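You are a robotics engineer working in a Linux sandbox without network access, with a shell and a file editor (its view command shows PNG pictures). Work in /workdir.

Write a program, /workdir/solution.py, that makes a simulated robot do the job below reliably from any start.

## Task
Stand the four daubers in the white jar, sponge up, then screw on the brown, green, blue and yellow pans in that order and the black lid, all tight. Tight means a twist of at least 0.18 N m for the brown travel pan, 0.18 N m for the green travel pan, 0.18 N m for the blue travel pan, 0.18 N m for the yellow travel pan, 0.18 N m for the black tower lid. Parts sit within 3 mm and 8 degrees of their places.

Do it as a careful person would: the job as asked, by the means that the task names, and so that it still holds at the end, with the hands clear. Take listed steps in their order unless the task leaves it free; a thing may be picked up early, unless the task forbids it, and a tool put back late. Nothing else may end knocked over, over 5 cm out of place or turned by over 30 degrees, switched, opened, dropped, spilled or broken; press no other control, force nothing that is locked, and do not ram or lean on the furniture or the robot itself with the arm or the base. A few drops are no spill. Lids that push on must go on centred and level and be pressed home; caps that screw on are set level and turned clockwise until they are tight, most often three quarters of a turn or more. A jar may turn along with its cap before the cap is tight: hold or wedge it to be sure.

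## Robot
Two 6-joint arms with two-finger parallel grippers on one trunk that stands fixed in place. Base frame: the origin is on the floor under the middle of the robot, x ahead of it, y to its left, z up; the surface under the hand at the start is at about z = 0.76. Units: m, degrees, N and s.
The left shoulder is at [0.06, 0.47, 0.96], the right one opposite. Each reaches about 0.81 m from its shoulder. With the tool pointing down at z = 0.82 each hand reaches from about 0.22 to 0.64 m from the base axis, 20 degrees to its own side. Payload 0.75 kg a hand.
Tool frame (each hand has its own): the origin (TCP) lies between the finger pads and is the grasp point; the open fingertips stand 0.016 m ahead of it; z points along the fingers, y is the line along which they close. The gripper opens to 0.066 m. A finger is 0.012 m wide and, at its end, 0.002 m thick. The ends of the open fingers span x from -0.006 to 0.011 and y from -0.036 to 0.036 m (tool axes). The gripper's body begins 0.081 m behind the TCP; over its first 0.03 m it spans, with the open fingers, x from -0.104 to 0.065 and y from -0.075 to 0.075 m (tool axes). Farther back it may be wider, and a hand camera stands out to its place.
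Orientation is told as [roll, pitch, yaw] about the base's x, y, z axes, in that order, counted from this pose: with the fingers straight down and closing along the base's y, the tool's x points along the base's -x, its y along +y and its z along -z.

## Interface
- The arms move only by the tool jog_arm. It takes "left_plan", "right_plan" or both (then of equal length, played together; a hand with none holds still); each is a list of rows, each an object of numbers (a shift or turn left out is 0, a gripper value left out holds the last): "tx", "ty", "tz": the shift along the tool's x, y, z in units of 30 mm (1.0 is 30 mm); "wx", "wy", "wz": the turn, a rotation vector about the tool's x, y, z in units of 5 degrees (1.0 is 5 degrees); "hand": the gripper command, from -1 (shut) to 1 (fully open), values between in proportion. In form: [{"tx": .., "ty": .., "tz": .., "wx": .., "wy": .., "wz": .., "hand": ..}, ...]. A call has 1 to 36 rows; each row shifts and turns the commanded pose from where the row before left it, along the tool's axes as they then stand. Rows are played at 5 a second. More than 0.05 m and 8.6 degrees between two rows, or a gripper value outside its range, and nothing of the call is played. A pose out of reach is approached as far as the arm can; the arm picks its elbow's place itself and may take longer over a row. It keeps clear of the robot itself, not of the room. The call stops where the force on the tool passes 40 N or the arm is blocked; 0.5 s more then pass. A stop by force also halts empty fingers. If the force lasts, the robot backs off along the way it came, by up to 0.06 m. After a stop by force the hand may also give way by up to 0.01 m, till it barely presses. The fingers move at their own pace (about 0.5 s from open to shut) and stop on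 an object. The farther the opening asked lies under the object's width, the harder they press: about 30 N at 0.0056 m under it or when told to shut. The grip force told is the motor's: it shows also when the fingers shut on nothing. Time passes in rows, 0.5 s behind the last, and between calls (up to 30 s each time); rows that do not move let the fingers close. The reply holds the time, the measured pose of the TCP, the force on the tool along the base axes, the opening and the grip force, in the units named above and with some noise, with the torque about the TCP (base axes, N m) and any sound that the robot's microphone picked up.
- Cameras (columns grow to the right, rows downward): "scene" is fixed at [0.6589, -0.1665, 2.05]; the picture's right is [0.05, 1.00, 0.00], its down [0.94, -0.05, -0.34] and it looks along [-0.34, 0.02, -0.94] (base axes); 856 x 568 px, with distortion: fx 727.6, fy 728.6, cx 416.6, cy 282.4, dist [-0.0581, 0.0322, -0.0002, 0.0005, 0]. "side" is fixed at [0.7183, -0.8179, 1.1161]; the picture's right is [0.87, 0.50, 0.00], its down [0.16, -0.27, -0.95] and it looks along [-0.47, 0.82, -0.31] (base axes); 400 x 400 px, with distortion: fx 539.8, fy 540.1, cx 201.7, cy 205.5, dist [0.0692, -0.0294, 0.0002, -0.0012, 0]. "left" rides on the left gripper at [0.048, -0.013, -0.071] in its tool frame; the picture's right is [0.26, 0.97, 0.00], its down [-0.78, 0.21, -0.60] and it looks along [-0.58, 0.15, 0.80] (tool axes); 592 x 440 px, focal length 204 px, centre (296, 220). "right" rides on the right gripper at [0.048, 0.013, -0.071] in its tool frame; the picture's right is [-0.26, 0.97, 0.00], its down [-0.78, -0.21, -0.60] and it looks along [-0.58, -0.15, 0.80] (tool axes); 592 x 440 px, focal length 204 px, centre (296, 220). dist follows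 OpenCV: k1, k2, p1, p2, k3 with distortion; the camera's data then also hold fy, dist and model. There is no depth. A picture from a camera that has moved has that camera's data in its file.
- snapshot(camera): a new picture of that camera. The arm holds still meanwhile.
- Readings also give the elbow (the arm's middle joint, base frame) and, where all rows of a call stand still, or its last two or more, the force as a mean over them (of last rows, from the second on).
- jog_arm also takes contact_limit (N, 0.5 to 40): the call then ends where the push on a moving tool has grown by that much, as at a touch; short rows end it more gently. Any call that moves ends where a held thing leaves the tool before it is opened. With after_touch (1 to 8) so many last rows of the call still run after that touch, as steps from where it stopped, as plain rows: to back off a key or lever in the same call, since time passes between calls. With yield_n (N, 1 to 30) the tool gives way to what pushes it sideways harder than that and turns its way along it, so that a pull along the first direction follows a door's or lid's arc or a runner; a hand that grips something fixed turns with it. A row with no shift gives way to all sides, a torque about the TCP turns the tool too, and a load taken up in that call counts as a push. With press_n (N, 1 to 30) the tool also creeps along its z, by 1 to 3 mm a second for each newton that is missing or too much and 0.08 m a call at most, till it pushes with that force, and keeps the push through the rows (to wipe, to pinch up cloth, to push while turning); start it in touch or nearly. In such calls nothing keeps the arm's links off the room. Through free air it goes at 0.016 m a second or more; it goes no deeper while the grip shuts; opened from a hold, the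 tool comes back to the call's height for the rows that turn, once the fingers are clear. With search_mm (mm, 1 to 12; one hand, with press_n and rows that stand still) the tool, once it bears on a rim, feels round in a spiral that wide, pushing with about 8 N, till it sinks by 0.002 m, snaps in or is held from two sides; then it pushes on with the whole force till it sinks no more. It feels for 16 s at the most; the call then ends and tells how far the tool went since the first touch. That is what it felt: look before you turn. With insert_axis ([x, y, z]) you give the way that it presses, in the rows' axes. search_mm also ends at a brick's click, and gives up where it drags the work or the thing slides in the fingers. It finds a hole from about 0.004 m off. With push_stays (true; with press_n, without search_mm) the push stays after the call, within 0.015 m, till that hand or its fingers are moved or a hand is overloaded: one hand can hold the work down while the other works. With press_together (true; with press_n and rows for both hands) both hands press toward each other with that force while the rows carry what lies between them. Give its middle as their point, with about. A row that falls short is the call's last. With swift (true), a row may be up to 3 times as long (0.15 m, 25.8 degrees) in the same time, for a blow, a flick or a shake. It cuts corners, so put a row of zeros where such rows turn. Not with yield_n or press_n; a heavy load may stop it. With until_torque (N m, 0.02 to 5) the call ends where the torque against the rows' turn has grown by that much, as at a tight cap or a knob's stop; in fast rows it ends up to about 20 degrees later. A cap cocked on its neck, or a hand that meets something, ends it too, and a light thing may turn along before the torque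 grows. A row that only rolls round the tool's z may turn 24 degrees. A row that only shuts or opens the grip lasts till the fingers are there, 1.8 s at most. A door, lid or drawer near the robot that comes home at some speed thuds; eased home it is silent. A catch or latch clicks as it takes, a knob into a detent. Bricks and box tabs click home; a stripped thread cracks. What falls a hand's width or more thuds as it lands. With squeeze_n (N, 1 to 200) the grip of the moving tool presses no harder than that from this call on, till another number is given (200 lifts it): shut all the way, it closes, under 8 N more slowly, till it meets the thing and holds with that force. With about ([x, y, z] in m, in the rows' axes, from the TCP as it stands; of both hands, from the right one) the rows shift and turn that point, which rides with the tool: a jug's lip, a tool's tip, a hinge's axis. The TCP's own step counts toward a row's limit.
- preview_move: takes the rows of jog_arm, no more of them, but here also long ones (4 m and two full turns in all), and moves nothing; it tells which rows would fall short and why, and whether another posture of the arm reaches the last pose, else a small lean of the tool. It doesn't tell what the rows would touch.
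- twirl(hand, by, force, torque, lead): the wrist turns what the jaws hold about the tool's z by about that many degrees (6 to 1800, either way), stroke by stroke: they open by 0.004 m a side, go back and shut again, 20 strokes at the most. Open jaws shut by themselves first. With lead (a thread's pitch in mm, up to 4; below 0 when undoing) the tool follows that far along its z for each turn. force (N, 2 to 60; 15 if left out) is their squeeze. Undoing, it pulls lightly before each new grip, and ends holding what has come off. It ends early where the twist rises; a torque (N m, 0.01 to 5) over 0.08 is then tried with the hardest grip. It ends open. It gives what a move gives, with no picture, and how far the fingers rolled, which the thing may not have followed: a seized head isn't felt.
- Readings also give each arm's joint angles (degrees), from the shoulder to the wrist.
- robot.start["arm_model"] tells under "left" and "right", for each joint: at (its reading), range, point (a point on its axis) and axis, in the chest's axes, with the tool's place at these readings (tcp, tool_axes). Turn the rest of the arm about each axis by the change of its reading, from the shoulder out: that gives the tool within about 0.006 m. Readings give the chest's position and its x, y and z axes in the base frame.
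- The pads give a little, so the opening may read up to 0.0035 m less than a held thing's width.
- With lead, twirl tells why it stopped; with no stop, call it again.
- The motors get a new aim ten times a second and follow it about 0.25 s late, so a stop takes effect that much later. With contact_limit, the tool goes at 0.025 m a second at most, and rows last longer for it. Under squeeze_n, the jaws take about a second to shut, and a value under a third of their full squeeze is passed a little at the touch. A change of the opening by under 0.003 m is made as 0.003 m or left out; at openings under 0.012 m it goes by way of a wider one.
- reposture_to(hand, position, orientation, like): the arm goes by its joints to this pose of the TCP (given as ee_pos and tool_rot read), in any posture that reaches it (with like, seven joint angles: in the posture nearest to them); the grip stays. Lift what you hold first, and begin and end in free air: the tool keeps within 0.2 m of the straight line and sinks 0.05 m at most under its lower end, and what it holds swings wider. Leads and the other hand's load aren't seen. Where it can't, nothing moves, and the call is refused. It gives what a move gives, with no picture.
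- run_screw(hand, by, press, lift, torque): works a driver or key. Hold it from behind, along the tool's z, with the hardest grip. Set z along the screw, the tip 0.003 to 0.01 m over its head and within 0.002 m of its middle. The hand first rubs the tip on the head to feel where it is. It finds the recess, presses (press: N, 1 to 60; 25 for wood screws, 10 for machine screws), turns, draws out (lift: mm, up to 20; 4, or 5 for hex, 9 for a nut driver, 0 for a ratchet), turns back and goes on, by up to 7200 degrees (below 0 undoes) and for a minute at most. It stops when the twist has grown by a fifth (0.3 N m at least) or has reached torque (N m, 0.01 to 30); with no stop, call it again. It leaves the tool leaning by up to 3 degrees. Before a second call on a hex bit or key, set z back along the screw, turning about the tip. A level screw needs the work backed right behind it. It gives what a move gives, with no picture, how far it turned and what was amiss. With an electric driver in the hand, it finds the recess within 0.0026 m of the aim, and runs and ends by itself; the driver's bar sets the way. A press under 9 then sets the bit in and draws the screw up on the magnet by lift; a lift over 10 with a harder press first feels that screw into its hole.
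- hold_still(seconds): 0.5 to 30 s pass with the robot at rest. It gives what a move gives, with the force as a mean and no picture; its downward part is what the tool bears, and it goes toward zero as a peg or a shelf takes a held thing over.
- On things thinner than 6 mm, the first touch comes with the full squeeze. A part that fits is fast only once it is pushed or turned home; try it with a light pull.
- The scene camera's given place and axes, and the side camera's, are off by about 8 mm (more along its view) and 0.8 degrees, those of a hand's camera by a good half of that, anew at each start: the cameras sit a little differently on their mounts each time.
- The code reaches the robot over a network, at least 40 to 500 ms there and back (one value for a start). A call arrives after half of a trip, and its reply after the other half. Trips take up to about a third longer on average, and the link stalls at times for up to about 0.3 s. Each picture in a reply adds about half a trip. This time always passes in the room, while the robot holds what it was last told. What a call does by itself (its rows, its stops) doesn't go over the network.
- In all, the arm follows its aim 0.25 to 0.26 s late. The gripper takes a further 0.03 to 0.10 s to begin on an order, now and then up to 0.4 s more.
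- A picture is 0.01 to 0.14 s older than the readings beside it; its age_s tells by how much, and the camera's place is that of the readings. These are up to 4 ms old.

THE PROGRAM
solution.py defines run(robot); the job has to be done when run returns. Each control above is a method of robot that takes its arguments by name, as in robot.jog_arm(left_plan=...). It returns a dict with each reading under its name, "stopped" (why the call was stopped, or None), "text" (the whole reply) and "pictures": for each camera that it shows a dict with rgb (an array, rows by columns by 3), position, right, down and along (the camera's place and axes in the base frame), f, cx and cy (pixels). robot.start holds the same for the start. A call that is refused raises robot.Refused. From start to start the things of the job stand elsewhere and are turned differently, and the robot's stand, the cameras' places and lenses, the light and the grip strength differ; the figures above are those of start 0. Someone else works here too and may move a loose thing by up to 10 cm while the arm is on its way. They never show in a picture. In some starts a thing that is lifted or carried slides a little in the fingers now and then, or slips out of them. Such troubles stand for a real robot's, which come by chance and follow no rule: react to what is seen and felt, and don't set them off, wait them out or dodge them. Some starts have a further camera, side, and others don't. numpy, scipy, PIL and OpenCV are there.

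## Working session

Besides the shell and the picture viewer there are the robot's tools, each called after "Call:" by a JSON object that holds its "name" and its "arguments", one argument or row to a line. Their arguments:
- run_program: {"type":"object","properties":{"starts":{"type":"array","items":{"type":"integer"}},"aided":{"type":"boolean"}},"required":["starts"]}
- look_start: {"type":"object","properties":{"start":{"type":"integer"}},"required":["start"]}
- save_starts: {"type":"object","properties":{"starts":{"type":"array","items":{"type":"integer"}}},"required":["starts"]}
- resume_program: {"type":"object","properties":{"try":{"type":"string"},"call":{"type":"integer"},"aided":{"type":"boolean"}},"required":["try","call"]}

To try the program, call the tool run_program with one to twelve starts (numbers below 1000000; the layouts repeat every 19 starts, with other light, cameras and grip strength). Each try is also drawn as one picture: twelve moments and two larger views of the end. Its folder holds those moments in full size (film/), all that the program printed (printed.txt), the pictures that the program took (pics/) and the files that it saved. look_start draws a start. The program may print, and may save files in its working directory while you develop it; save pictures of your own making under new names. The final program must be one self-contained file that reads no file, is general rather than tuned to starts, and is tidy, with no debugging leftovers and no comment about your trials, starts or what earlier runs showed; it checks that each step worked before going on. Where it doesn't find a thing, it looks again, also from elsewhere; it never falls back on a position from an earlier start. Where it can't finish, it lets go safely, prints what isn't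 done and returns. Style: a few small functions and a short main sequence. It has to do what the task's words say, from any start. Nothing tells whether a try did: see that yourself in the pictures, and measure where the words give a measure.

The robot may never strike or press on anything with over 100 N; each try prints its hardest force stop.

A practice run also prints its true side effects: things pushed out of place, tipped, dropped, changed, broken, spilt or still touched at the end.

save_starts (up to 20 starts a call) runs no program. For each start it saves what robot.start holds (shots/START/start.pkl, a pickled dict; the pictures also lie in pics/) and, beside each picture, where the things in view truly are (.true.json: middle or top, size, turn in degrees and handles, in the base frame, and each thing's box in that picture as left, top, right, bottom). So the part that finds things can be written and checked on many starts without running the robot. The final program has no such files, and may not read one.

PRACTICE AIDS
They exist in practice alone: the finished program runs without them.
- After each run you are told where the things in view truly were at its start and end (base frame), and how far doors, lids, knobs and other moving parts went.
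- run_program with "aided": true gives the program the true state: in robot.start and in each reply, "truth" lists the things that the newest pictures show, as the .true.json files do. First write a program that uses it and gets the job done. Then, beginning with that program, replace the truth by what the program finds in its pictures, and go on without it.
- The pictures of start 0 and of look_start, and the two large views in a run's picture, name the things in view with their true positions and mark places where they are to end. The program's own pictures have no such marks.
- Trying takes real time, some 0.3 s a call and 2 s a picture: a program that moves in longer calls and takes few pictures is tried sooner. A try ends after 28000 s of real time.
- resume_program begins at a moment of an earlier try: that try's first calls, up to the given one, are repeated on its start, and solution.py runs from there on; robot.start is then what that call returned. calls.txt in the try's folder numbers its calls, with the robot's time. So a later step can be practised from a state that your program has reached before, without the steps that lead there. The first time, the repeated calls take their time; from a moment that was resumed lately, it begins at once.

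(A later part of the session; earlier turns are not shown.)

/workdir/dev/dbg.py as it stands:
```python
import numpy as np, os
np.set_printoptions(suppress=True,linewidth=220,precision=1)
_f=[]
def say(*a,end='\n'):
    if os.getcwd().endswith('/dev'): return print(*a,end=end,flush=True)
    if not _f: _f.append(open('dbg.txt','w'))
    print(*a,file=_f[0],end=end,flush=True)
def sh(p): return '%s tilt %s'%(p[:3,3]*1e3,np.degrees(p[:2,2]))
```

```bash
cd /workdir/dev && cat p2_arm.py p5_plan.py
```

```text
from p1_geom import *
import copy, itertools

# ---------------------------------------------------------------- the arms

JOINTS = [0, 1, 3, 4, 5, 6]
LIMITS = np.radians([[-165, -95, 22, -165, 14, -171], [165, 66, 165, 165, 120, 171]])
FRICTION = np.radians([0.23, 0.65, 0.42, 0.09, 0.07, 0.2])
TIP = np.array([0, 0, 0.02])
MOUNTS = {"left": frame(turn([-0.5437, -0.4185, 1.2641]), [0.04829, -0.01288, -0.07107]),
          "right": frame(turn([-0.4483, -0.5821, 1.7592]), [0.04805, 0.0129, -0.07119])}
FINGER = np.array([[13.2, 11.8, -8], [8.8, 0, 16], [-1.6, 0, 16], [-16.1, 3.9, -25]]) / 1000


class Chain:
    """Forward and inverse kinematics of one arm, in the base frame."""

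    def __init__(self, model, chest):
        self.at = np.radians(model["at"])[JOINTS]
        self.points = np.array(model["point"])[JOINTS] + chest
        self.axes = unit(np.array(model["axis"])[JOINTS])
        axes = Rotation.from_matrix(np.array(model["tool_axes"]).T).as_matrix()
        self.tool = frame(axes, np.array(model["tcp"]) + chest)
        upper, fore, self.hand = np.linalg.norm(np.diff([*self.points[[1, 2, 4]], self.tool[:3, 3]], axis=0), axis=1)
        self.reach = upper + fore

    def forward(self, angles):
        """The tool's pose, and how it turns and shifts with each joint."""
        pose, axes, points = np.eye(4), [], []
        turns = turn(self.axes * (angles - self.at)[:, None])
        for axis, point, rotation in zip(self.axes, self.points, turns):
            axes.append(pose[:3, :3] @ axis)
            points.append(carry(pose, point))
            pose = pose @ frame(rotation, point - rotation @ point)
        pose = pose @ self.tool
        return pose, np.c_[axes, np.cross(axes, pose[:3, 3] - np.array(points))].T

    def solve(self, goal, angles):
        """Joint angles near the given ones for this tool pose, or None."""
        for _ in range(40):
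            pose, jacobian = self.forward(angles)
            miss = np.r_[turn_of(goal[:3, :3] @ pose[:3, :3].T), goal[:3, 3] - pose[:3, 3]]
            if norm(miss) < 1e-6:
                return angles
            step = np.linalg.solve(jacobian.T @ jacobian + 1e-6 * np.eye(6), jacobian.T @ miss)
            angles = angles + step * min(1, 0.4 / np.abs(step).max())
        return None


def read_pose(reply, side):
    rotation = Rotation.from_euler("xyz", reply[side + "_tool_rot"], degrees=True).as_matrix()
    return frame(rotation @ DOWNWARD, reply[side + "_ee_pos"])


def rows_between(a, b):
    """The row from one pose to the next; halved where it would be too long."""
    step = inverse(a) @ b
    values = np.r_[step[:3, 3] / 0.03, np.degrees(turn_of(step[:3, :3])) / 5]
    if max(norm(values[:3]), norm(values[3:])) > 1.65:
        middle = nudged(a, change_between(a, b) / 2)
        return rows_between(a, middle) + rows_between(middle, b)
    return [dict(zip(("tx", "ty", "tz", "wx", "wy", "wz"), values.tolist()))]


def change_between(a, b):
    return np.r_[turn_of(b[:3, :3] @ a[:3, :3].T), b[:3, 3] - a[:3, 3]]


def eased(rows):
    """Shares of a way that takes so many rows at full pace, starting and ending gently."""
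    count = int(np.ceil(rows)) + 2
    pace = np.minimum(1, np.minimum((np.arange(count) + 1) / 2, (count - np.arange(count)) ** 2 / 9))
    return np.cumsum(pace) / pace.sum()


def finger_outlines(side, opening):
    """The edges of both fingers as the hand's camera sees them, in the tool's frame."""
    sign = 1 if side == "right" else -1
    return [(FINGER + [0, opening / 2, 0]) * [1, s * sign, 1] for s in (1, -1)]


def fit_mount(views, side, opening):
    """The camera's pose in the tool's frame, from the open fingers' edges in a few pictures; or None."""
    view = copy.copy(views[0])
    grey = cv2.GaussianBlur(np.max([v.rgb.mean(2) for v in views], 0), (0, 0), 0.9)
    edges = [(a + (b - a) * share, (b - a) * np.sign(a[1])) for outline in finger_outlines(side, opening)
             for a, b in zip(outline, outline[1:]) for share in np.linspace(0.15, 0.85, 12)]
    points, along = np.array(edges).transpose(1, 0, 2)
    view.pose = mount = MOUNTS[side]
    normals = unit(view.project(points + along * 1e-3) - view.project(points))[:, ::-1] * [-1, 1]
    shifts = np.array(list(itertools.product(np.arange(-0.016, 0.0161, 0.001), repeat=3)))
    pixels, image = view.project(points - shifts[:, None]), np.log(cv2.GaussianBlur(grey, (0, 0), 1.2) + 8)
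    steps = view.sample(pixels + 3 * normals, image) - view.sample(pixels - 3 * normals, image)
    change = np.r_[0, 0, 0, shifts[np.clip(steps, -0.3, 0.6).mean(1).argmax()]]

    def seen(x):
        view.pose = nudged(mount, x)
        return view.project(points)

    for reach in (5, 3.5, 3):
        offsets = np.linspace(-reach, reach, 33)
        values = view.sample(seen(change)[:, None] + offsets[:, None] * normals[:, None], grey)
        slope = np.maximum(np.gradient(values, axis=1), 1e-3) ** 3
        found = seen(change) + (slope @ offsets / slope.sum(1))[:, None] * normals
        clear = values[:, -1] > 1.5 * values[:, 0] + 8
        fit = least_squares(lambda x: np.r_[((seen(x) - found) * normals).sum(1) * clear / 0.6,
                                            x / np.repeat([0.005, 0.005], 3)], change, loss="soft_l1", x_scale=0.001)
        change = fit.x
    good = clear & (np.abs(fit.fun[:-6]) < 1)
    return nudged(mount, change) if good.reshape(6, -1).mean(1).min() > 0.4 else None


class Trouble(Exception):
    """A step did not work out."""


class Arm:
    """One arm, steered in the board's frame. Each look at the grid improves its calibration."""

    def __init__(self, robot, side):
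        self.robot, self.side, self.sign = robot, side, 1 if side == "left" else -1
        self.chain = Chain(robot.start["arm_model"][side], np.array(robot.start["chest position"]))
        self.base, self.mount = upright(-UP * BOARD_TOP), MOUNTS[side]
        self.errors, self.looks, self.rest = np.zeros(12), [], np.zeros(6)
        self.slack, self.landings = np.zeros(6), 0
        self.load, self.release, self.failed_grips = None, 0.066, []
        self.read(robot.start)

    def read(self, reply):
        angles = np.radians(reply[self.side + "_joint angles"])[JOINTS]
        solved = self.chain.solve(read_pose(reply, self.side), angles)
        self.reply, self.angles = reply, angles if solved is None else solved
        self.opening = reply[self.side + "_gripper_width"]

    def model(self, angles, errors):
        """The tool's true pose for these joint readings."""
        return nudged(np.eye(4), errors[6:]) @ self.base @ self.chain.forward(angles + errors[:6])[0]

    @property
    def pose(self):
        return nudged(self.model(self.angles, self.errors), self.rest)

    def solve(self, goal, near):
        """The joint readings at which the tool truly has this pose, or None."""
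        placed = nudged(np.eye(4), self.errors[6:]) @ self.base
        angles = self.chain.solve(inverse(placed) @ nudged(goal, -self.rest), near + self.errors[:6])
        return None if angles is None else angles - self.errors[:6]

    @property
    def shoulder(self):
        return carry(self.base, self.chain.points[1])

    def spare_reach(self, goal):
        return self.chain.reach - norm(carry(goal, -UP * self.chain.hand) - self.shoulder)

    def posture(self, goal):
        """Joint readings for this pose with the wrist bent downward and each joint well in its range, or None."""
        if self.spare_reach(goal) < 0:
            return None
        way = goal[:3, 3] - self.shoulder
        angles = self.solve(goal, np.r_[-self.sign * np.arctan2(way[1], way[0]), np.radians([20, 70, 0, 70, 0])])
        if angles is None:
            return None
        if angles[4] < 0:
            angles = angles * [1, 1, 1, 1, -1, 1] + [0, 0, 0, np.pi, 0, np.pi]
        angles = (angles + np.pi) % (2 * np.pi) - np.pi
        return angles if ((angles > LIMITS[0]) & (angles < LIMITS[1])).all() else None

    def route(self, goal, stride=0.035, swing=7.0):
        """Joint readings along the straight way to the goal."""
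        start = self.pose
        bend = norm(change_between(start, goal)[:3])
        end = self.solve(goal, self.angles) if bend < 0.1 else self.posture(goal)
        if end is None:
            raise Trouble("a pose is out of reach")
        shift, sweep = goal[:3, 3] - start[:3, 3], np.abs(end - self.angles)[3:].max()
        way = [self.angles]
        for share in eased(max(norm(shift) / stride, np.degrees(max(bend, sweep)) / swing)):
            angles = self.angles + share * (end - self.angles)
            rotation = turn(self.rest[:3]) @ self.model(angles, self.errors)[:3, :3]
            way.append(self.solve(frame(rotation, start[:3, 3] + share * shift), angles))
            if way[-1] is None:
                raise Trouble("a way is out of reach")
        return way

    def jog(self, rows, **options):
        for i in range(0, len(rows), 36):
            try:
                self.read(self.robot.jog_arm(**{self.side + "_plan": rows[i:i + 36]}, **options))
            except self.robot.Refused as refusal:
                raise Trouble(str(refusal))
            if self.reply["stopped"] or "press_n" in options:
                self.slack, self.landings = np.zeros(6), 0
            if self.reply["stopped"]:
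                raise Trouble(self.reply["stopped"])

    def follow(self, way):
        """Lead the joints along this way. Each aim runs ahead by the joint's friction, and is eased at the end.

        Where the arm lands is partly chance, so the sag is taken as a running mean of the last landings.
        """
        aims, lead = [way[0] + self.slack], self.slack
        for a, b in zip(way, way[1:]):
            moving = (np.abs(b - a) > 2e-4) | (np.abs(way[-1] - a) > 5e-4) & (np.sign(b - a) == np.sign(way[-1] - a))
            lead = np.where(moving, np.sign(b - a) * FRICTION, lead)
            aims.append(b + lead)
        poses = [self.chain.forward(aim)[0] for aim in aims + [aims[-1], aims[-1], way[-1]]]
        self.jog([row for a, b in zip(poses, poses[1:]) for row in rows_between(a, b)])
        self.landings = 1 if np.abs(way[-1] - way[0])[:5].max() > 0.2 else min(self.landings + 1, 2.5)
        self.slack = (way[-1] - self.angles) * (1 - 1 / self.landings)

    def miss(self, goal):
        """The way, in the tool's axes, from the fingertips to where the goal has them."""
        return carry(inverse(self.pose) @ goal, TIP) - TIP

    def trim(self, miss):
        """Shift the fingertips sideways by the wrist alone, which sticks less than the large joints."""
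        pose, jacobian = self.chain.forward(self.angles)
        shifts = pose[:3, :3].T @ (jacobian[3:] + np.cross(jacobian[:3].T, pose[:3, :3] @ TIP).T)
        step = np.linalg.solve(shifts[:2, 3:5], miss[:2])
        self.follow([self.angles, self.angles + np.r_[0, 0, 0, np.clip(step, -0.02, 0.02), 0]])

    def move(self, goal, within=0.012, stride=0.035):
        """Go straight to the goal, and correct till the fingertips are that near (along the tool, or 1.6 mm)."""
        trace = []  #dbg
        self.follow(self.route(goal, stride))
        for attempt in range(8):
            miss, bend = self.miss(goal), norm(change_between(self.pose, goal)[:3])
            trace.append(np.round(miss * 1000, 1))  #dbg
            deep_enough = abs(miss[2]) < max(within, 0.0016) and bend < max(0.03, 5 * within)
            if deep_enough and norm(miss[:2]) < within:
                break
            if deep_enough and norm(miss[:2]) < 0.003:
                self.trim(miss)
            elif attempt > 1 and norm(miss) > max(within, 0.01):
                raise Trouble("the %s arm is held up" % self.side)
            else:
                self.follow(self.route(goal, stride))
        if within < 0.003 and len(trace) > 3: say("   move", within * 1000, *trace, "%.1f" % np.degrees(bend))  #dbg

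    def grip(self, opening, **options):
        self.jog([{"hand": float(np.clip(opening / 0.033 - 1, -1, 1))}, {}, {}], **options)

    def snapshot(self):
        before = read_pose(self.reply, self.side)  #dbg
        self.read(self.robot.hold_still(seconds=0.5))
        if norm((read_pose(self.reply, self.side) - before)[:3, 3]) > 0.0005: say("   crept", (read_pose(self.reply, self.side) - before)[:3, 3] * 1000)  #dbg
        view = View(self.robot.snapshot(camera=self.side)["pictures"][self.side])
        self.place_view(view)
        return view

    def place_view(self, view):
        """Give the view its expected pose, and mask the fingers in it."""
        hidden, view.pose = np.zeros(view.free.shape, np.uint8), self.mount
        for outline in finger_outlines(self.side, self.opening):
            outer, tip, heel, inner = view.project(outline)
            corners = [tip + 12 * (outer - tip), tip, heel, heel + 5 * (inner - heel)]
            corners.append([corners[0][0], corners[3][1]])
            cv2.fillPoly(hidden, [np.round(corners).astype(np.int32)], 1)
        view.free, view.pose = cv2.dilate(hidden, np.ones((7, 7))) == 0, self.pose @ self.mount

    def look(self):
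        """A picture with its camera's pose corrected by the grid, where that is in view."""
        view = self.snapshot()
        expected = view.pose
        if fit_grid(view, 0.005) and norm((view.pose - expected)[:3, 3]) < 0.008:
            self.learn(view)
        else:
            view.pose = expected
            say("   (no grid)")  #dbg
        self.robot.note(pose=view.pose, tool=self.pose, mount=self.mount, opening=self.opening, side=self.side)  #dbg
        if norm((view.pose - expected)[:3, 3]) > 0.0015: say("   look", self.robot.pics, (view.pose - expected)[:3, 3] * 1000)  #dbg
        return view

    def learn(self, view):
        seen = view.pose @ inverse(self.mount)
        self.looks = [(angles, pose) for angles, pose in self.looks if norm(angles - self.angles) > 0.06][-24:]
        self.looks.append((self.angles, seen))
        scale = np.repeat([0.002, 0.0005], 3)
        doubt = np.r_[[0.01] * 3, [0.05] * 3, 0.005, 0.005, 0.02, [0.02] * 3]

        def misses(x):
            return np.array([change_between(self.model(angles, x), pose) / scale for angles, pose in self.looks])

        weight = 1 / np.sqrt(1 + (misses(self.errors) ** 2).mean(1, keepdims=True) / 9 * (len(self.looks) > 4))
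        self.errors, _ = gauss_newton(lambda x: np.r_[(weight * misses(x)).ravel(), x / doubt], self.errors, 2)
        self.rest = change_between(self.model(self.angles, self.errors), seen)
from p4_find import *

# ---------------------------------------------------------------- grips and ways that keep clear of things

ROLL_AXIS = 0.003
HOVER = 0.055
# For each kind: the height on its axis at which it is gripped, and the opening with which the fingers come.
GRIPS = {"jar": (0.014, 0.066), "dauber": (0.0185, 0.026), "cap": (0.0095, 0.066)}
Grip = collections.namedtuple("Grip", "along opening lean")


def box(low, high, step=0.012):
    sides = [np.linspace(a, b, int((b - a) / step) + 2) for a, b in zip(low, high)]
    return np.stack(np.meshgrid(*sides), -1).reshape(-1, 3)


HAND_BODY = np.vstack([
    box([-0.022, -0.075, -0.1], [0.028, 0.075, -0.07]), box([0.04, -0.026, -0.087], [0.065, 0.026, -0.062]),
    box([-0.022, -0.025, -0.2], [0.028, 0.025, -0.1], 0.025),
    box([-0.021, -0.021, -0.023], [0.021, 0.021, 0]) @ turn([0, np.radians(25), 0]).T + [-0.0825, 0, -0.105]])
FINGER_BODY = np.array([(x, y, z) for z, back, front, thick in (
    (16, -4, 10, 3), (10, -6, 11, 5), (4, -8, 12, 8), (-8, -11, 14, 13), (-25, -17, 18, 18), (-45, -20, 25, 25))
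    for x in np.linspace(back, front, 4) for y in (0, thick)]) / 1000
# The robot keeps this box round its hand off the platform that carries the arms.
HAND_GUARD, PLATFORM_FRONT, PLATFORM_TOP = box([-0.043, -0.075, -0.13], [0.047, 0.075, -0.05], 0.03), 0.159, 0.85


def pointing(place, azimuth, lean=0.0):
    """The tool's pose with its fingers down and then leaned toward the azimuth."""
    return frame(yaw(azimuth) @ turn([0, -np.radians(lean), 0]) @ DOWNWARD, place)


def raised(pose, rise):
    return upright(UP * rise) @ pose


def grip_pose(pose, grip, azimuth):
    """Where the tool is when it holds a part that has this pose."""
    return pose @ pointing(UP * grip.along, azimuth, grip.lean) @ upright([-ROLL_AXIS, 0, -0.012])


def fingers(opening):
    one = FINGER_BODY + [0, opening / 2, 0]
    return np.vstack([one, one * [1, -1, 1]])


def shell(part):
    """Points round the foot and the top of a part."""
    ring = np.array([yaw(degrees)[:, 0] for degrees in range(0, 360, 30)]) * radius(part.kind)
    return carry(part.pose, np.vstack([ring - UP * part.level, ring + UP * height(part.kind)]))


def gap_to(points, parts):
    """The least distance from these points to the parts, each taken as upright columns."""
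    gap = 1.0
    for part in parts:
        top = shell(part)[:, 2].max()
        for middle in np.linspace(part.foot, part.top, 1 if part.tilt < 3 else 3):
            aside = np.hypot(*(points - middle)[:, :2].T) - radius(part.kind)
            gap = min(gap, np.maximum(aside, points[:, 2] - top).min())
    return gap


def clearance(arm, tool, opening, parts):
    """How far the hand stays from the parts, the board and the robot's platform."""
    body = carry(tool, HAND_BODY)
    guard = carry(inverse(arm.base) @ tool, np.vstack([HAND_GUARD, HAND_BODY]))
    front = PLATFORM_FRONT + 0.03 * norm(tool[:2, 2])
    off_platform = np.maximum(guard[:, 0] - front, guard[:, 2] - PLATFORM_TOP).min()
    off_board = np.maximum(body[:, 2], (np.abs(body[:, :2]) - BOARD_HALF).max(1)).min()
    return min(gap_to(np.vstack([body, carry(tool, fingers(opening))]), parts), off_platform, off_board,
               body[:, 2].min() + BOARD_THICK)


def best_azimuth(arm, part, grip, others, spare):
    """The best way round to have this grip on the part, within reach and clear of the others; or None."""
    ranked = []
    for azimuth in range(0, 360, 10):
        tool = grip_pose(part.pose, grip, azimuth)
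        if tool[2, 2] > -0.5 or abs(tool[2, 1]) > 0.4 or arm.spare_reach(tool) < spare:
            continue
        gap = clearance(arm, tool, grip.opening, others)
        if gap > 0.003 and all(norm(change_between(failed, tool) * np.repeat([2, 60], 3)) > 1 for failed in arm.failed_grips):
            tips_and_sight = carry(tool, [[0, grip.opening / 2, 0], [0, -grip.opening / 2, 0], [-0.06, 0, 0]])
            outside = sum(norm(beyond_board(point)) for point in tips_and_sight)
            backward = tool[:2, 0] @ unit((tool[:3, 3] - arm.shoulder)[:2])
            ranked.append((3 * backward + 100 * outside + 30 * abs(tool[2, 1]) - 1000 * min(gap, 0.012), azimuth, tool))
    for _, azimuth, tool in sorted(ranked, key=lambda r: r[0]):
        if all(arm.posture(raised(tool, rise)) is not None for rise in (0, HOVER + 0.015)):
            return azimuth
    return None


def grip_for(part, lean=0.0):
    along, opening = GRIPS.get(part.kind, GRIPS["cap"])
    return Grip(0.012 if part.tilt > 45 else along, opening, lean)


def travel(arm, goal, parts, within=0.012):
    """Take the hand and its load to the goal, passing over all the parts."""
    start, end = arm.pose, arm.posture(goal)
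    if end is None:
        raise Trouble("a pose is out of the %s arm's reach" % arm.side)
    if norm((goal - start)[:2, 3]) > 0.012 or norm(change_between(start, goal)[:3]) > 0.1:
        points = np.vstack([HAND_BODY, fingers(arm.opening)] + ([shell(arm.load)] if arm.load else []))
        hang = max(-(points @ arm.model(angles, arm.errors)[2, :3]).min() for angles in np.linspace(arm.angles, end, 9))
        level = hang + max([0.0] + [part.top[2] for part in parts]) + 0.012
        if start[2, 3] < level - 0.003:
            arm.move(raised(start, level - start[2, 3]), 0.005)
        if goal[2, 3] < level - 0.003:
            arm.move(raised(goal, level - goal[2, 3]))
    arm.move(goal, within)


def lower(arm, goal):
    """Go down to the goal, or till the load bears on something."""
    stalls = 0
    while stalls < 2 and arm.pose[2, 3] > goal[2, 3] + 0.0015:
        before = arm.pose[2, 3]
        step = min(before - goal[2, 3], 0.008)
        arm.follow(arm.route(raised(goal, before - goal[2, 3] - step), 0.004))
        stalls = stalls + 1 if before - arm.pose[2, 3] < 0.3 * step else 0


def heading(arm, place):
    way = place - arm.shoulder
    return np.degrees(np.arctan2(way[1], way[0]))
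```

```bash
cd /workdir/dev && cat p3_parts.py p4_find.py; cat build.py; cat sub.py
```

```text
from p2_arm import *
import collections

# ---------------------------------------------------------------- the parts
# Each is a turned shape with its foot at the origin: corners of its profile (radius and height in mm), and for
# each face between two corners how strongly it stands out from the board in the part's own tone.

PAN = [(0, 0, 0), (26.5, 0, 0), (27.1, 2.3, 1), (27.1, 12.4, 0), (27, 13.5, 0), (24.2, 13.5, 0), (24.2, 18.55, 0),
       (22.05, 18.55, 1), (0, 18.55, 0)]
SPONGE = [(7.25, 18.9, 1), (7.25, 24.2, 1), (4.6, 28, 1), (0, 28, 0)]
PROFILES = {
    "jar": [(0, 0, 1), (27.05, 1.2, 1), (27.05, 28.7, 1), (24.2, 28.7, 1), (24.2, 34, 1), (22.2, 34, 0.6),
            (22.2, 4.8, -1), (0, 4.8, 0)],
    "lid": [(0, 0, -1), (26.9, 0.1, -1), (26.9, 12.3, -1), (25.6, 13.7, -1), (0, 13.7, 0)],
    "dauber": [(0, 0, -1), (7, 0.5, -1), (7, 18.9, 1)] + SPONGE,
    "sponge": [(0, 0, 0), (7, 0.5, 0), (7, 18.9, 1)] + SPONGE,
    "brown": PAN, "green": PAN, "blue": PAN, "yellow": PAN}
TONES = {"jar": [1, 0, 0], "lid": [0.2, 0.6, 0.2], "dauber": [0, 1, 0], "brown": [1, -0.5, -0.5],
         "green": [-0.4, 1, -0.6], "blue": [-0.8, 0, 0.8], "yellow": [0.5, 0.5, -1], "sponge": [1, 1, -2]}

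# How far a fit may turn (about x, y, z) and shift a part from the pose that it starts with.
RESTING = np.array([0.005, 0.005, 0.1, 0.02, 0.02, 0.0002])
SLID = np.array([0.005, 0.005, 0.005, 0.003, 0.003, 0.002])
HELD = np.array([0.03, 0.03, 0.03, 0.003, 0.003, 0.0007])
FREE = np.array([0.1, 0.1, 0.1, 0.02, 0.02, 0.005])


def profile(kind):
    return np.array(PROFILES[kind], float) * [0.001, 0.001, 1]


def height(kind):
    return profile(kind)[:, 1].max()


def radius(kind):
    return profile(kind)[:, 0].max()


class Part(collections.namedtuple("Part", "kind pose level")):
    """A loose part, or the tower by its top part, whose foot is then level above the jar's."""

    @property
    def foot(self):
        return carry(self.pose, -UP * self.level)

    @property
    def top(self):
        return carry(self.pose, UP * height(self.kind))

    @property
    def tilt(self):
        return np.degrees(np.arccos(min(self.pose[2, 2], 1)))

    def at(self, pose):
        return self._replace(pose=pose)


def first_face(kind, eye, rays):
    """Distance along each ray (in the part's frame) to the first face it meets, and that face's level; else 0."""
    corners = profile(kind)
    (r0, z0, level), (r1, z1, _) = corners[:-1].T, corners[1:].T
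    z1 = np.where(z1 == z0, z1 + 1e-6, z1)
    slope, rays = (r1 - r0) / (z1 - z0), rays[..., None, :]
    start, rate = r0 + slope * (eye[2] - z0), slope * rays[..., 2]
    a, b = (rays[..., :2] ** 2).sum(-1) - rate ** 2, rays[..., :2] @ eye[:2] - start * rate
    square = b ** 2 - a * (eye[:2] @ eye[:2] - start ** 2)
    hits = (-b + np.array([1, -1]).reshape((2,) + (1,) * b.ndim) * np.sqrt(np.maximum(square, 0))) / a
    share = (eye[2] + hits * rays[..., 2] - z0) / (z1 - z0)
    hits = np.where((square > 0) & (share >= 0) & (share <= 1), hits, np.inf).min(0)
    return hits.min(-1), np.where(np.isfinite(hits.min(-1)), level[hits.argmin(-1)], 0)


def outline(kind, view, pose):
    """Points of the part (in its frame) that show as an edge, and there the way in the picture to the higher tone."""
    corners, eye = profile(kind), carry(inverse(pose), view.pose[:3, 3])
    angles = np.linspace(0, 2 * np.pi, 72 if radius(kind) > 0.01 else 28, endpoint=False)
    around = np.stack([np.cos(angles), np.sin(angles), 0 * angles], 1)
    points = [r * around + z * UP for r, z, _ in corners[1:-1]]
    along = [np.cross(UP, around)] * len(points)
    for (r0, z0, _), (r1, z1, _) in zip(corners, corners[1:]):
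        if r0 == r1 and z1 - z0 > 0.004 and norm(eye[:2]) > r0:
            heights = np.arange(z0 + 0.001, z1, 0.002)[:, None]
            for angle in np.arctan2(eye[1], eye[0]) + np.array([1, -1]) * np.arccos(r0 / norm(eye[:2])):
                points.append(r0 * np.array([np.cos(angle), np.sin(angle), 0]) + heights * UP)
                along.append(UP + 0 * heights)
    points, along = np.vstack(points), np.vstack(along)
    pixels = view.project(carry(pose, points))
    normals = unit(view.project(carry(pose, points + along * 1e-4)) - pixels)[:, ::-1] * [1, -1]
    rays = view.rays(pixels + np.array([0.1, -0.1, 1.5, -1.5])[:, None, None] * normals)
    _, levels = first_face(kind, eye, rays @ (pose[:3, :3].T @ view.pose[:3, :3]).T)
    step, wide = levels[0] - levels[1], levels[2] - levels[3]
    distance, _ = first_face(kind, eye, points - eye)
    keep = (np.abs(step) > 0.3) & (step * wide > 0) & (distance > 0.995)
    return points[keep], (normals * np.sign(step)[:, None])[keep]


def tone(view, kind):
    """The picture in the part's own tone. A sponge is often shaded, so it goes by its pale hue alone."""
    rgb = view.rgb
    if kind == "sponge":
        rgb = 100 * np.log(cv2.GaussianBlur(rgb, (0, 0), 0.7).clip(0) + 25)
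        rgb[np.ptp(rgb, axis=2) > 55] = 0
    return cv2.GaussianBlur(rgb @ np.float32(TONES[kind]), (0, 0), 0.7)


def fit_part(kind, view, pose, doubt, reaches=(6, 4, 2.5, 2)):
    """Fit the part's tilt and place to its edges. Gives the pose and the share of its edges that were found."""
    image, change = tone(view, kind), np.zeros(6)
    for reach in reaches:
        points, normals = outline(kind, view, nudged(pose, change))
        pixels = view.project(carry(nudged(pose, change), points))
        shown = view.shows(pixels)
        if shown.sum() < 12:
            return pose, 0.0
        points, normals = points[shown], normals[shown]
        found, slope = find_edges(view, image, pixels[shown], normals, reach)

        def misses(x):
            return ((view.project(carry(nudged(pose, x), points)) - found) * normals).sum(1)

        clear = np.minimum(1, slope / 3)
        for width in (reach / 2, reach / 4):
            weight = clear / np.sqrt(1 + (misses(change) / width) ** 2)
            change, _ = gauss_newton(lambda x: np.r_[weight * misses(x), x / doubt], change, 1)
    close = max(0.8, 0.0007 * view.f / norm((view.pose - pose)[:3, 3]))
    return nudged(pose, change), float(np.mean(clear * (np.abs(misses(change)) < close)))


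def divider_angle(view, jar, level=0.0256):
    """The turn, in degrees about the jar's axis, of the bright cross that divides it, and how clearly it shows."""
    angles = np.radians(np.arange(0, 360, 1.0))
    spokes = np.stack([np.cos(angles), np.sin(angles), 0 * angles], 1)[:, None]
    points = spokes * np.linspace(0.005, 0.019, 12)[:, None] + level * UP
    beside = np.cross(UP, spokes) * 0.0022
    on, one, other = view.sample(view.project(carry(jar, [points, points + beside, points - beside])), tone(view, "jar"))
    ridge = np.clip(np.log((on + 10) / (np.maximum(one, other) + 10)), -0.2, 0.5).reshape(4, 90, -1).mean((0, 2))
    return float(ridge.argmax()), float(ridge.max())
from p3_parts import *

# ---------------------------------------------------------------- finding the parts
# Colours are told against the board's grey: log brightness, log red over green and log blue over green.

COLOURS = {"jar": (0.3, 0.045, -0.045), "dauber": (0.35, 0.07, -0.135), "lid": (-0.8, 0.045, 0.01),
           "brown": (-0.3, 0.34, -0.33), "green": (-0.32, -0.38, -0.68), "blue": (0.05, -0.44, 0.34),
           "yellow": (-0.08, 0.22, -1.1), "body": (-1.05, 0.03, 0.02)}
SPREADS = {"jar": (0.15, 0.05, 0.05), "dauber": (0.33, 0.055, 0.05), "lid": (0.25, 0.08, 0.08),
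           "body": (0.3, 0.1, 0.1)}
RINGS = {"jar": (21.5, 25.5, 31, 37), "dauber": (0, 4.6, 9.5, 13), "lid": (0, 25, 31, 38)}
PAN_RINGS = (0, 20, 25, 32)
AREA, CELL = np.array([0.21, 0.38]), 0.0015


def at_height(spots, level):
    return np.concatenate([spots, np.full(spots.shape[:-1] + (1,), level)], -1)


def likeness(view, kind):
    """For each pixel, from 0 to 1, how much it has the part's colour."""
    pixels = view.project(at_height(lattice(np.arange(-0.1, 0.1, 0.007), np.arange(-0.25, 0.25, 0.007)), 0))
    board = view.sample(pixels[view.shows(pixels)] if view.shows(pixels).sum() > 20 else pixels)
    colourful = np.ptp(np.log(board + 8), axis=1)
    board = board[colourful <= max(0.25, np.percentile(colourful, 20))]
    grey = np.median(board[board.mean(1) >= np.percentile(board.mean(1), 35)], 0)
    ratio = np.log((cv2.GaussianBlur(view.rgb, (0, 0), 0.8).clip(0) + 8) / (grey + 8))
    colour = np.stack([ratio.mean(2), ratio[..., 0] - ratio[..., 1], ratio[..., 2] - ratio[..., 1]], 2)
    off = (colour - COLOURS[kind]) / SPREADS.get(kind, (0.35, 0.1, 0.13))
    return np.float32(np.exp(-(off ** 2).sum(2) / 2) * view.free)


def spot_tops(view, kind, level, count):
    """The likeliest places of the part's top at this height, each with a score."""
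    xs, ys = (np.arange(-half, half, CELL) for half in AREA)
    spots = at_height(lattice(xs, ys), level).reshape(len(xs), len(ys), 3)
    pixels = view.project(spots)
    image = view.sample(pixels, likeness(view, kind)) * np.float32(view.shows(pixels))
    out = np.hypot(*np.mgrid[-26:27, -26:27]) * CELL * 1000
    a, b, c, d = RINGS.get(kind, PAN_RINGS)
    inner, outer = (out >= a) & (out <= b), (out >= c) & (out <= d)
    score = cv2.filter2D(image, -1, np.float32(inner / inner.sum() - outer / outer.sum()))
    peaks = (score == cv2.dilate(score, np.ones((int(b / 1.5) * 2 + 1,) * 2))) & (score > 0.15)
    return sorted(zip(score[peaks], spots[peaks]), key=lambda peak: -peak[0])[:count]


def beyond_board(place):
    return place[:2] - np.clip(place[:2], -BOARD_HALF, BOARD_HALF)


def ground(place):
    return -BOARD_THICK if beyond_board(place).any() else 0.0


def lying(azimuth):
    return yaw(azimuth) @ turn([0, np.pi / 2, 0])


def lying_azimuths(view, sponge):
    """The ways in which a lying dauber with this sponge may point, going by its dark body."""
    body = at_height(lattice(np.linspace(-0.021, -0.007, 8), np.linspace(-0.005, 0.005, 5)), 0)
    points = np.array([sponge + body @ yaw(azimuth).T for azimuth in range(0, 360, 5)])
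    dark = view.sample(view.project(points), likeness(view, "body")).mean(1)
    return 5 * dark.argmax() + np.array([0, -12, 12]) if dark.max() > 0.33 else []


def resting_poses(kind, view, top, level):
    """The ways in which the part, so high on a tower, can rest with its top on the line of sight to this point."""
    pixel, reach = view.project(top), 0.0235 if kind == "dauber" else height(kind)

    def under(rotation, foot):
        on_top = view.on_plane(pixel, foot + rotation[2, 2] * (level + reach))
        return frame(rotation, on_top - rotation[:, 2] * reach)

    place = under(np.eye(3), 0)[:3, 3]
    gaps = np.abs(place[:2]) - BOARD_HALF
    gap, outward = gaps.max(), np.eye(3)[gaps.argmax()] * np.sign(place[gaps.argmax()])
    poses = [under(np.eye(3), foot) for foot, fits in ((0, gap < 0.006), (-BOARD_THICK, gap > radius(kind) - 0.007))
             if fits]
    if kind == "dauber":
        foot = ground(place) + radius(kind)
        poses += [under(lying(azimuth), foot) for azimuth in lying_azimuths(view, view.on_plane(pixel, foot))]
    elif -0.006 < gap < 0.035:
        tilt = np.arctan2(BOARD_THICK, radius(kind) + max(gap - 0.18 * (level + reach), 0))
        poses.append(under(turn(np.cross(UP, outward) * tilt), radius(kind) * np.sin(tilt) - BOARD_THICK))
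    return poses


def lettered(view, lid):
    """Whether the lid's white lettering shows on it."""
    spots = lattice(*[np.arange(-0.024, 0.024, 0.001)] * 2)
    out = np.hypot(*spots.T)
    grey = view.sample(view.project(carry(lid, at_height(spots, height("lid"))))).mean(1)
    return np.percentile(grey[out < 0.016], 92) > 1.3 * np.percentile(grey[(out > 0.02) & (out < 0.024)], 85)


def fit_resting(kind, view, pose):
    reach = max(5, round(min(0.008, radius(kind) * 0.7) * view.f / norm((view.pose - pose)[:3, 3])))
    return fit_part(kind, view, pose, RESTING, sorted({reach, 5, 3, 2}, reverse=True))


def still_there(view, part):
    """The part, fitted anew, if the view shows it within a few millimetres of its place; else None."""
    pose, quality = fit_resting(part.kind, view, part.pose)
    ring = np.array([yaw(degrees)[:, 0] for degrees in range(0, 360, 20)]) * np.mean(RINGS.get(part.kind, PAN_RINGS)[:2])
    colour = view.sample(view.project(carry(pose, ring / 1000 + UP * (height(part.kind) - 0.002))), likeness(view, part.kind))
    say("   still", part.kind, "q %.2f colour %.2f" % (quality, colour.mean()), (pose - part.pose)[:3, 3] * 1000)  #dbg
    sure = quality > 0.45 and colour.mean() > 0.25 and norm((pose - part.pose)[:3, 3]) < 0.006
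    return part.at(pose) if sure else None


def find_parts(kind, view, level=0.0):
    """The parts of this kind that rest in the view, likeliest first."""
    found = []
    for score, top in spot_tops(view, kind, height(kind) + level, 8):
        fits = [fit_resting(kind, view, pose) for pose in resting_poses(kind, view, top, level)]
        pose, quality = max(fits, key=lambda fit: fit[1], default=(None, 0))
        sure = score * quality > (0.12 if kind in ("jar", "lid") else 0.25) and quality > 0.4
        if sure and (kind != "lid" or lettered(view, pose)):
            found.append((score * quality, Part(kind, pose, level)))
    return [part for _, part in sorted(found, key=lambda f: -f[0])]
"""build.py [final]: concatenate the parts into ../solution.py"""
import sys,glob,re
final=len(sys.argv)>1
out=[]
for f in sorted(glob.glob('/workdir/dev/p[1-9]_*.py')):
    t=open(f).read()
    t=re.sub(r'^from p\d_\w+ import \*\n','',t,flags=re.M)
    t=re.sub(r'^import (copy|itertools|collections).*\n','',t,flags=re.M)
    if final: t=''.join(l for l in t.splitlines(True) if not l.rstrip().endswith('#dbg'))
    out.append(t.strip('\n'))
head=open('/workdir/dev/head.txt').read()
if not final: head+="import sys; sys.path.insert(0,'/workdir/dev')\n"
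open('/workdir/solution.py','w').write(head+'\n\n\n'.join(out)+'\n')
def sub(f,*pairs):
    s=open('/workdir/dev/'+f).read()
    for a,b in pairs:
        assert a in s,(f,a)
        s=s.replace(a,b)
    open('/workdir/dev/'+f,'w').write(s)
```

```bash
cd /workdir/dev && cat p1_geom.py
```

```text
import cv2
import numpy as np
from scipy.optimize import least_squares
from scipy.spatial.transform import Rotation
from dbg import *  #dbg

# ---------------------------------------------------------------- geometry
# All places are kept in the board's frame: origin in the middle of its top face, axes near the base's.

UP = np.array([0.0, 0.0, 1.0])
DOWNWARD = np.diag([-1.0, 1.0, -1.0])
BOARD_TOP, BOARD_THICK, BOARD_HALF = 0.766, 0.006, np.array([0.11, 0.26])
PITCH, GRID_FIRST, GRID_LAST = 0.02, np.array([-0.095, -0.25]), np.array([0.105, 0.25])


def turn(vector):
    return Rotation.from_rotvec(vector).as_matrix()


def turn_of(matrix):
    return Rotation.from_matrix(matrix).as_rotvec()


def yaw(degrees):
    return turn(UP * np.radians(degrees))


def norm(v):
    return float(np.linalg.norm(v))


def unit(v):
    return v / np.linalg.norm(v, axis=-1, keepdims=True)


def frame(rotation, place):
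    pose = np.eye(4)
    pose[:3, :3], pose[:3, 3] = rotation, place
    return pose


def upright(place):
    return frame(np.eye(3), place)


def inverse(pose):
    return frame(pose[:3, :3].T, -pose[:3, :3].T @ pose[:3, 3])


def carry(pose, points):
    return np.asarray(points) @ pose[:3, :3].T + pose[:3, 3]


def nudged(pose, change):
    """The pose turned about its own origin by change[:3] and shifted by change[3:]."""
    return frame(turn(change[:3]) @ pose[:3, :3], pose[:3, 3] + change[3:])


def gauss_newton(residual, start, steps=3, delta=1e-5):
    x = np.array(start, float)
    for _ in range(steps):
        r = residual(x)
        jacobian = np.stack([(residual(x + delta * e) - r) / delta for e in np.eye(len(x))], 1)
        x -= np.linalg.lstsq(jacobian, r, rcond=None)[0]
    return x, jacobian


class View:
    """A picture, freed of distortion, with the pose of its camera."""

    def __init__(self, picture):
        self.f, self.centre = picture["f"], np.array([picture["cx"], picture["cy"]]) - 0.5
        rgb = np.asarray(picture["rgb"])
        if picture.get("dist") is not None:
            lens = np.array([[self.f, 0, self.centre[0]], [0, picture["fy"], self.centre[1]], [0, 0, 1]])
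            plain = lens.copy()
            plain[1, 1] = self.f
            maps = cv2.initUndistortRectifyMap(lens, np.array(picture["dist"], float), None, plain,
                                               rgb.shape[1::-1], cv2.CV_32F)
            rgb = cv2.remap(rgb, *maps, cv2.INTER_CUBIC, borderMode=cv2.BORDER_REPLICATE)
        self.rgb = rgb.astype(np.float32)
        axes = np.stack([picture[k] for k in ("right", "down", "along")], 1)
        self.told = frame(Rotation.from_matrix(axes).as_matrix(), picture["position"])
        self.pose = self.told
        self.free = np.ones(rgb.shape[:2], bool)

    def project(self, points):
        p = carry(inverse(self.pose), points)
        return p[..., :2] / np.maximum(p[..., 2:], 1e-3) * self.f + self.centre

    def rays(self, pixels):
        p = (np.asarray(pixels, float) - self.centre) / self.f
        return np.concatenate([p, np.ones_like(p[..., :1])], -1)

    def on_plane(self, pixels, height):
        rays = self.rays(pixels) @ self.pose[:3, :3].T
        return self.pose[:3, 3] + rays * (height - self.pose[2, 3]) / np.minimum(rays[..., 2:], -1e-6)

    def sample(self, pixels, image=None):
        image = self.rgb if image is None else image
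        flat = np.asarray(pixels, np.float32).reshape(-1, 2)
        padded = np.pad(flat, ((0, 256 - len(flat) % 256), (0, 0))).reshape(-1, 256, 2)
        values = cv2.remap(image, padded, None, cv2.INTER_LINEAR, borderMode=cv2.BORDER_REPLICATE)
        return values.reshape((-1,) + image.shape[2:])[:len(flat)].reshape(pixels.shape[:-1] + image.shape[2:])

    def shows(self, pixels):
        """Whether these pixels are in the picture and not behind a finger."""
        p = np.round(pixels).astype(int)
        rows, columns = self.free.shape
        inside = (p[..., 0] > 2) & (p[..., 0] < columns - 3) & (p[..., 1] > 2) & (p[..., 1] < rows - 3)
        return inside & self.free[np.clip(p[..., 1], 0, rows - 1), np.clip(p[..., 0], 0, columns - 1)]


# ---------------------------------------------------------------- the board's grid tells where a camera is

def ridge_points(view):
    """Pixels on thin bright lines, and the direction of the line at each."""
    grey = np.log(cv2.GaussianBlur(view.rgb.mean(2), (0, 0), 1.2) + 12)
    gx, gy, xx, xy, yy = (cv2.Sobel(grey, cv2.CV_32F, i, j) / (8 if i + j == 1 else 4)
                          for i, j in ((1, 0), (0, 1), (2, 0), (1, 1), (0, 2)))
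    gap = np.hypot((xx - yy) / 2, xy)
    bend = (xx + yy) / 2 - gap
    angle = 0.5 * np.arctan2(2 * xy, xx - yy)
    nx, ny = -np.sin(angle), np.cos(angle)
    shift = -(gx * nx + gy * ny) / np.minimum(bend, -1e-6)
    keep = (bend < -0.005) & (gap > -0.25 * bend) & (np.abs(shift) < 0.55) & view.free
    rows, columns = np.nonzero(keep)
    normal = np.stack([nx[keep], ny[keep]], 1)
    pixels = np.stack([columns, rows], 1) + normal * shift[keep][:, None]
    one, other = view.sample(pixels[None] + np.array([3, -3])[:, None, None] * normal, grey)
    even = np.abs(one - other) < 1.2 * (grey[keep] - (one + other) / 2)
    even &= view.shows(pixels) & (grey[keep] > np.log(45))
    return pixels[even], (normal[:, ::-1] * [1, -1])[even]


def line_misses(view, pose, rays, family, lines):
    """Distance in pixels from each ray to its grid line (family 0: x is constant, 1: y is)."""
    normals = np.zeros_like(rays)
    normals[np.arange(len(rays)), family] = pose[2, 3]
    normals[:, 2] = lines - pose[:3, 3][family]
    normals = normals @ pose[:3, :3]
    return view.f * (normals * rays).sum(1) / np.hypot(normals[:, 0], normals[:, 1])


def square_up(view, pixels, along, rough):
    """Each point's family of lines, or -1. A rough pose is first turned till the lines run along the axes."""
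    rays, start, change = view.rays(pixels), view.pose, np.zeros(3)

    def skews(x):
        axes = (turn(x) @ start[:3, :3])[[1, 0]]
        towards = unit(axes[:, None, :2] - rays[:, :2] * axes[:, None, 2:])
        return towards[..., 0] * along[:, 1] - towards[..., 1] * along[:, 0]

    for width in (0.15, 0.1, 0.07, 0.05) if rough else ():
        off = np.abs(skews(change))
        family, index = off.argmin(0), np.arange(len(pixels))
        weight = 1 / (1 + (off.min(0) / width) ** 2) / np.sqrt(len(pixels))
        change, _ = gauss_newton(lambda x: np.r_[weight * skews(x)[family, index], 0.02 * x], change, 2)
    view.pose = nudged(start, np.r_[change, 0, 0, 0])
    off = np.abs(skews(change))
    return np.where(off.min(0) < 0.2, off.argmin(0), -1)


def match_pitch(view, pixels, family):
    """Raise or lower and shift the view's pose till the lines fall on the grid."""
    spots = view.on_plane(pixels, 0)[:, :2]
    values, middle = spots[np.arange(len(spots)), family], np.median(spots, 0)
    weight = np.exp(-((spots - middle) ** 2).sum(1) / (2 * 0.08 ** 2))
    height = view.pose[2, 3]
    scales = 1 + np.linspace(-1, 1, 81) * min(0.3, 0.03 / height)
    waves = weight * np.exp(2j * np.pi / PITCH * scales[:, None] * (values - middle[family]))
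    sums = np.stack([waves[:, family == k].sum(1) for k in (0, 1)], 1)
    best = np.argmax(np.abs(sums).sum(1))
    place = view.pose[:3, 3]
    scaled = middle + scales[best] * (place[:2] - middle)
    scaled += GRID_FIRST - middle - np.angle(sums[best]) * PITCH / (2 * np.pi)
    scaled -= np.round((scaled - place[:2]) / PITCH) * PITCH
    view.pose = frame(view.pose[:3, :3], np.r_[scaled, height * scales[best]])


def fit_lines(view, pixels, family):
    """Fit the pose to the nearest grid lines; gives the points that lie on one and the pose's spread."""
    rays, index = view.rays(pixels), np.arange(len(pixels))
    for width, radius in ((2.5, 0.06), (2.0, 0.09), (1.5, 0.14), (1.0, 0.3), (0.7, 1.0), (0.6, 1.0)):
        spots = view.on_plane(pixels, 0)[:, :2]
        first, start = GRID_FIRST[family], view.pose
        lines = first + np.round((spots[index, family] - first) / PITCH) * PITCH
        miss = line_misses(view, start, rays, family, lines)
        weight = np.exp(-((spots - np.median(spots, 0)) ** 2).sum(1) / (2 * radius ** 2)) / (1 + (miss / width) ** 2)
        change, jacobian = gauss_newton(lambda x: np.r_[
            weight * line_misses(view, nudged(start, x), rays, family, lines), x * [30, 30, 30, 200, 200, 200]],
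            np.zeros(6), 2)
        view.pose = nudged(start, change)
    return np.abs(miss) < 0.7, np.sqrt(np.diag(np.linalg.inv(jacobian.T @ jacobian)))


def fit_grid(view, margin):
    """Correct view.pose by the grid, up to whole squares; tells whether enough of the grid was seen."""
    start = view.pose
    pixels, along = ridge_points(view)
    spots = view.on_plane(pixels, 0)
    square = view.f * PITCH * start[2, 3] / ((spots - start[:3, 3]) ** 2).sum(1)
    keep = (np.abs(spots[:, :2]) < BOARD_HALF + margin).all(1) & (square > 6)
    pixels, along = pixels[keep], along[keep]
    for rough in ((False, True) if margin < 0.01 else (True,)):
        view.pose = start
        if len(pixels) < 150:
            break
        family = square_up(view, pixels, along, rough)
        if min((family == 0).sum(), (family == 1).sum()) < 50:
            continue
        if rough:
            match_pitch(view, pixels[family >= 0], family[family >= 0])
        on_line, spread = fit_lines(view, pixels[family >= 0], family[family >= 0])
        drift = np.median(view.on_plane(pixels, 0) - spots[keep], 0)[:2]
        view.pose[:2, 3] -= np.round(drift / PITCH) * PITCH
        counts = np.bincount(family[family >= 0][on_line], minlength=2)
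        view.stats = (rough, counts, on_line.mean(), np.degrees(spread[:3].max()), 1000 * spread[3:].max())  #dbg
        if on_line.mean() > 0.5 and counts.min() > 40 and spread[:3].max() < 0.008 and spread[3:].max() < 0.004:
            return True
    view.pose = start
    return False


def board_outline():
    """Points along the board's edge and the outward direction at each."""
    places, normals = [], []
    for axis, count in ((0, 40), (1, 24)):
        for sign in (-1, 1):
            spots = np.zeros((count, 3))
            spots[:, axis] = sign * BOARD_HALF[axis]
            spots[:, 1 - axis] = np.linspace(-0.97, 0.97, count) * BOARD_HALF[1 - axis]
            places.append(spots)
            normals.append(np.tile(np.eye(3)[axis] * sign, (count, 1)))
    return np.vstack(places), np.vstack(normals)


def outline_score(view, shifts, degrees=0.0):
    """How much brighter it is inside the board's outline than outside, for each shift of that outline."""
    places, normals = np.array(board_outline()) @ yaw(degrees).T
    places = places + np.c_[shifts, np.zeros(len(shifts))][:, None]
    inner, outer = (view.project(places + sign * 0.0045 * normals) for sign in (-1, 1))
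    image = np.log(cv2.GaussianBlur(view.rgb[..., 0], (0, 0), 1.0) + 10)
    rise = np.clip(view.sample(inner, image) - view.sample(outer, image), -0.2, 0.5)
    return (rise * (view.shows(inner) & view.shows(outer))).mean(1)


def lattice(xs, ys):
    return np.stack(np.meshgrid(xs, ys, indexing="ij"), -1).reshape(-1, 2)


def fit_board(view):
    """Correct a rough view.pose by the grid and by the board's outline; tells whether that worked."""
    if not fit_grid(view, 0.03):
        return False
    shifts = lattice(np.arange(-3, 4), np.arange(-3, 4)) * PITCH
    scores = outline_score(view, shifts)
    view.pose[:2, 3] -= shifts[scores.argmax()]
    best, second = np.sort(scores)[:-3:-1]
    view.margin = (best, second)  #dbg
    return best - second > 0.015 and fit_grid(view, 0.005)


def find_board(view):
    """The board's pose in the base frame, from a view of the whole table; None if it isn't seen."""
    view.pose = nudged(view.told, np.r_[0, 0, 0, 0, 0, -BOARD_TOP])
    shifts = lattice(np.arange(0.2, 0.6, 0.006), np.arange(-0.35, 0.35, 0.006))
    scores = {degrees: outline_score(view, shifts, degrees) for degrees in np.arange(-14, 15, 2)}
    degrees = max(scores, key=lambda d: scores[d].max())
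    board = frame(yaw(degrees), np.r_[shifts[scores[degrees].argmax()], BOARD_TOP])
    view.pose = inverse(board) @ view.told
    view.margin = scores[degrees].max()  #dbg
    if scores[degrees].max() < 0.12:
        return None
    fit_outline(view)
    return board


def find_edges(view, image, pixels, normals, reach):
    """The steepest rise of the image near each pixel along its normal, and how steep that is."""
    offsets = np.arange(-reach - 1.5, reach + 1.6, 0.5)
    values = view.sample(pixels[:, None] + offsets[:, None] * normals[:, None], image)
    slope = np.maximum(2 * np.gradient(values, axis=1), 1e-3)
    peak = offsets[(slope * np.exp(-(offsets / (1.2 * reach)) ** 2) * (np.abs(offsets) <= reach)).argmax(1)]
    weight = slope ** 3 * (np.abs(offsets - peak[:, None]) <= 1.5)
    return pixels + (weight @ offsets / weight.sum(1))[:, None] * normals, slope[offsets == peak[:, None]]


def fit_outline(view):
    """Correct a far camera's pose by the board's edges."""
    (places, outward), start, change = board_outline(), view.pose, np.zeros(6)
    image = cv2.GaussianBlur(view.rgb[..., 0], (0, 0), 1.2)
    normals = unit(view.project(places - 0.001 * outward) - view.project(places))

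    def seen(x):
        view.pose = nudged(start, x)
        return view.project(places)

    for reach in (14, 10, 6, 3):
        found, slope = find_edges(view, image, seen(change), normals, reach)
        for width in (reach / 2, reach / 4, reach / 8):
            weight = np.minimum(1, slope / 5) / np.sqrt(1 + (((seen(change) - found) * normals).sum(1) / width) ** 2)
            change, _ = gauss_newton(lambda x: np.r_[weight * ((seen(x) - found) * normals).sum(1), x / 0.01], change, 1)
    seen(change)
```

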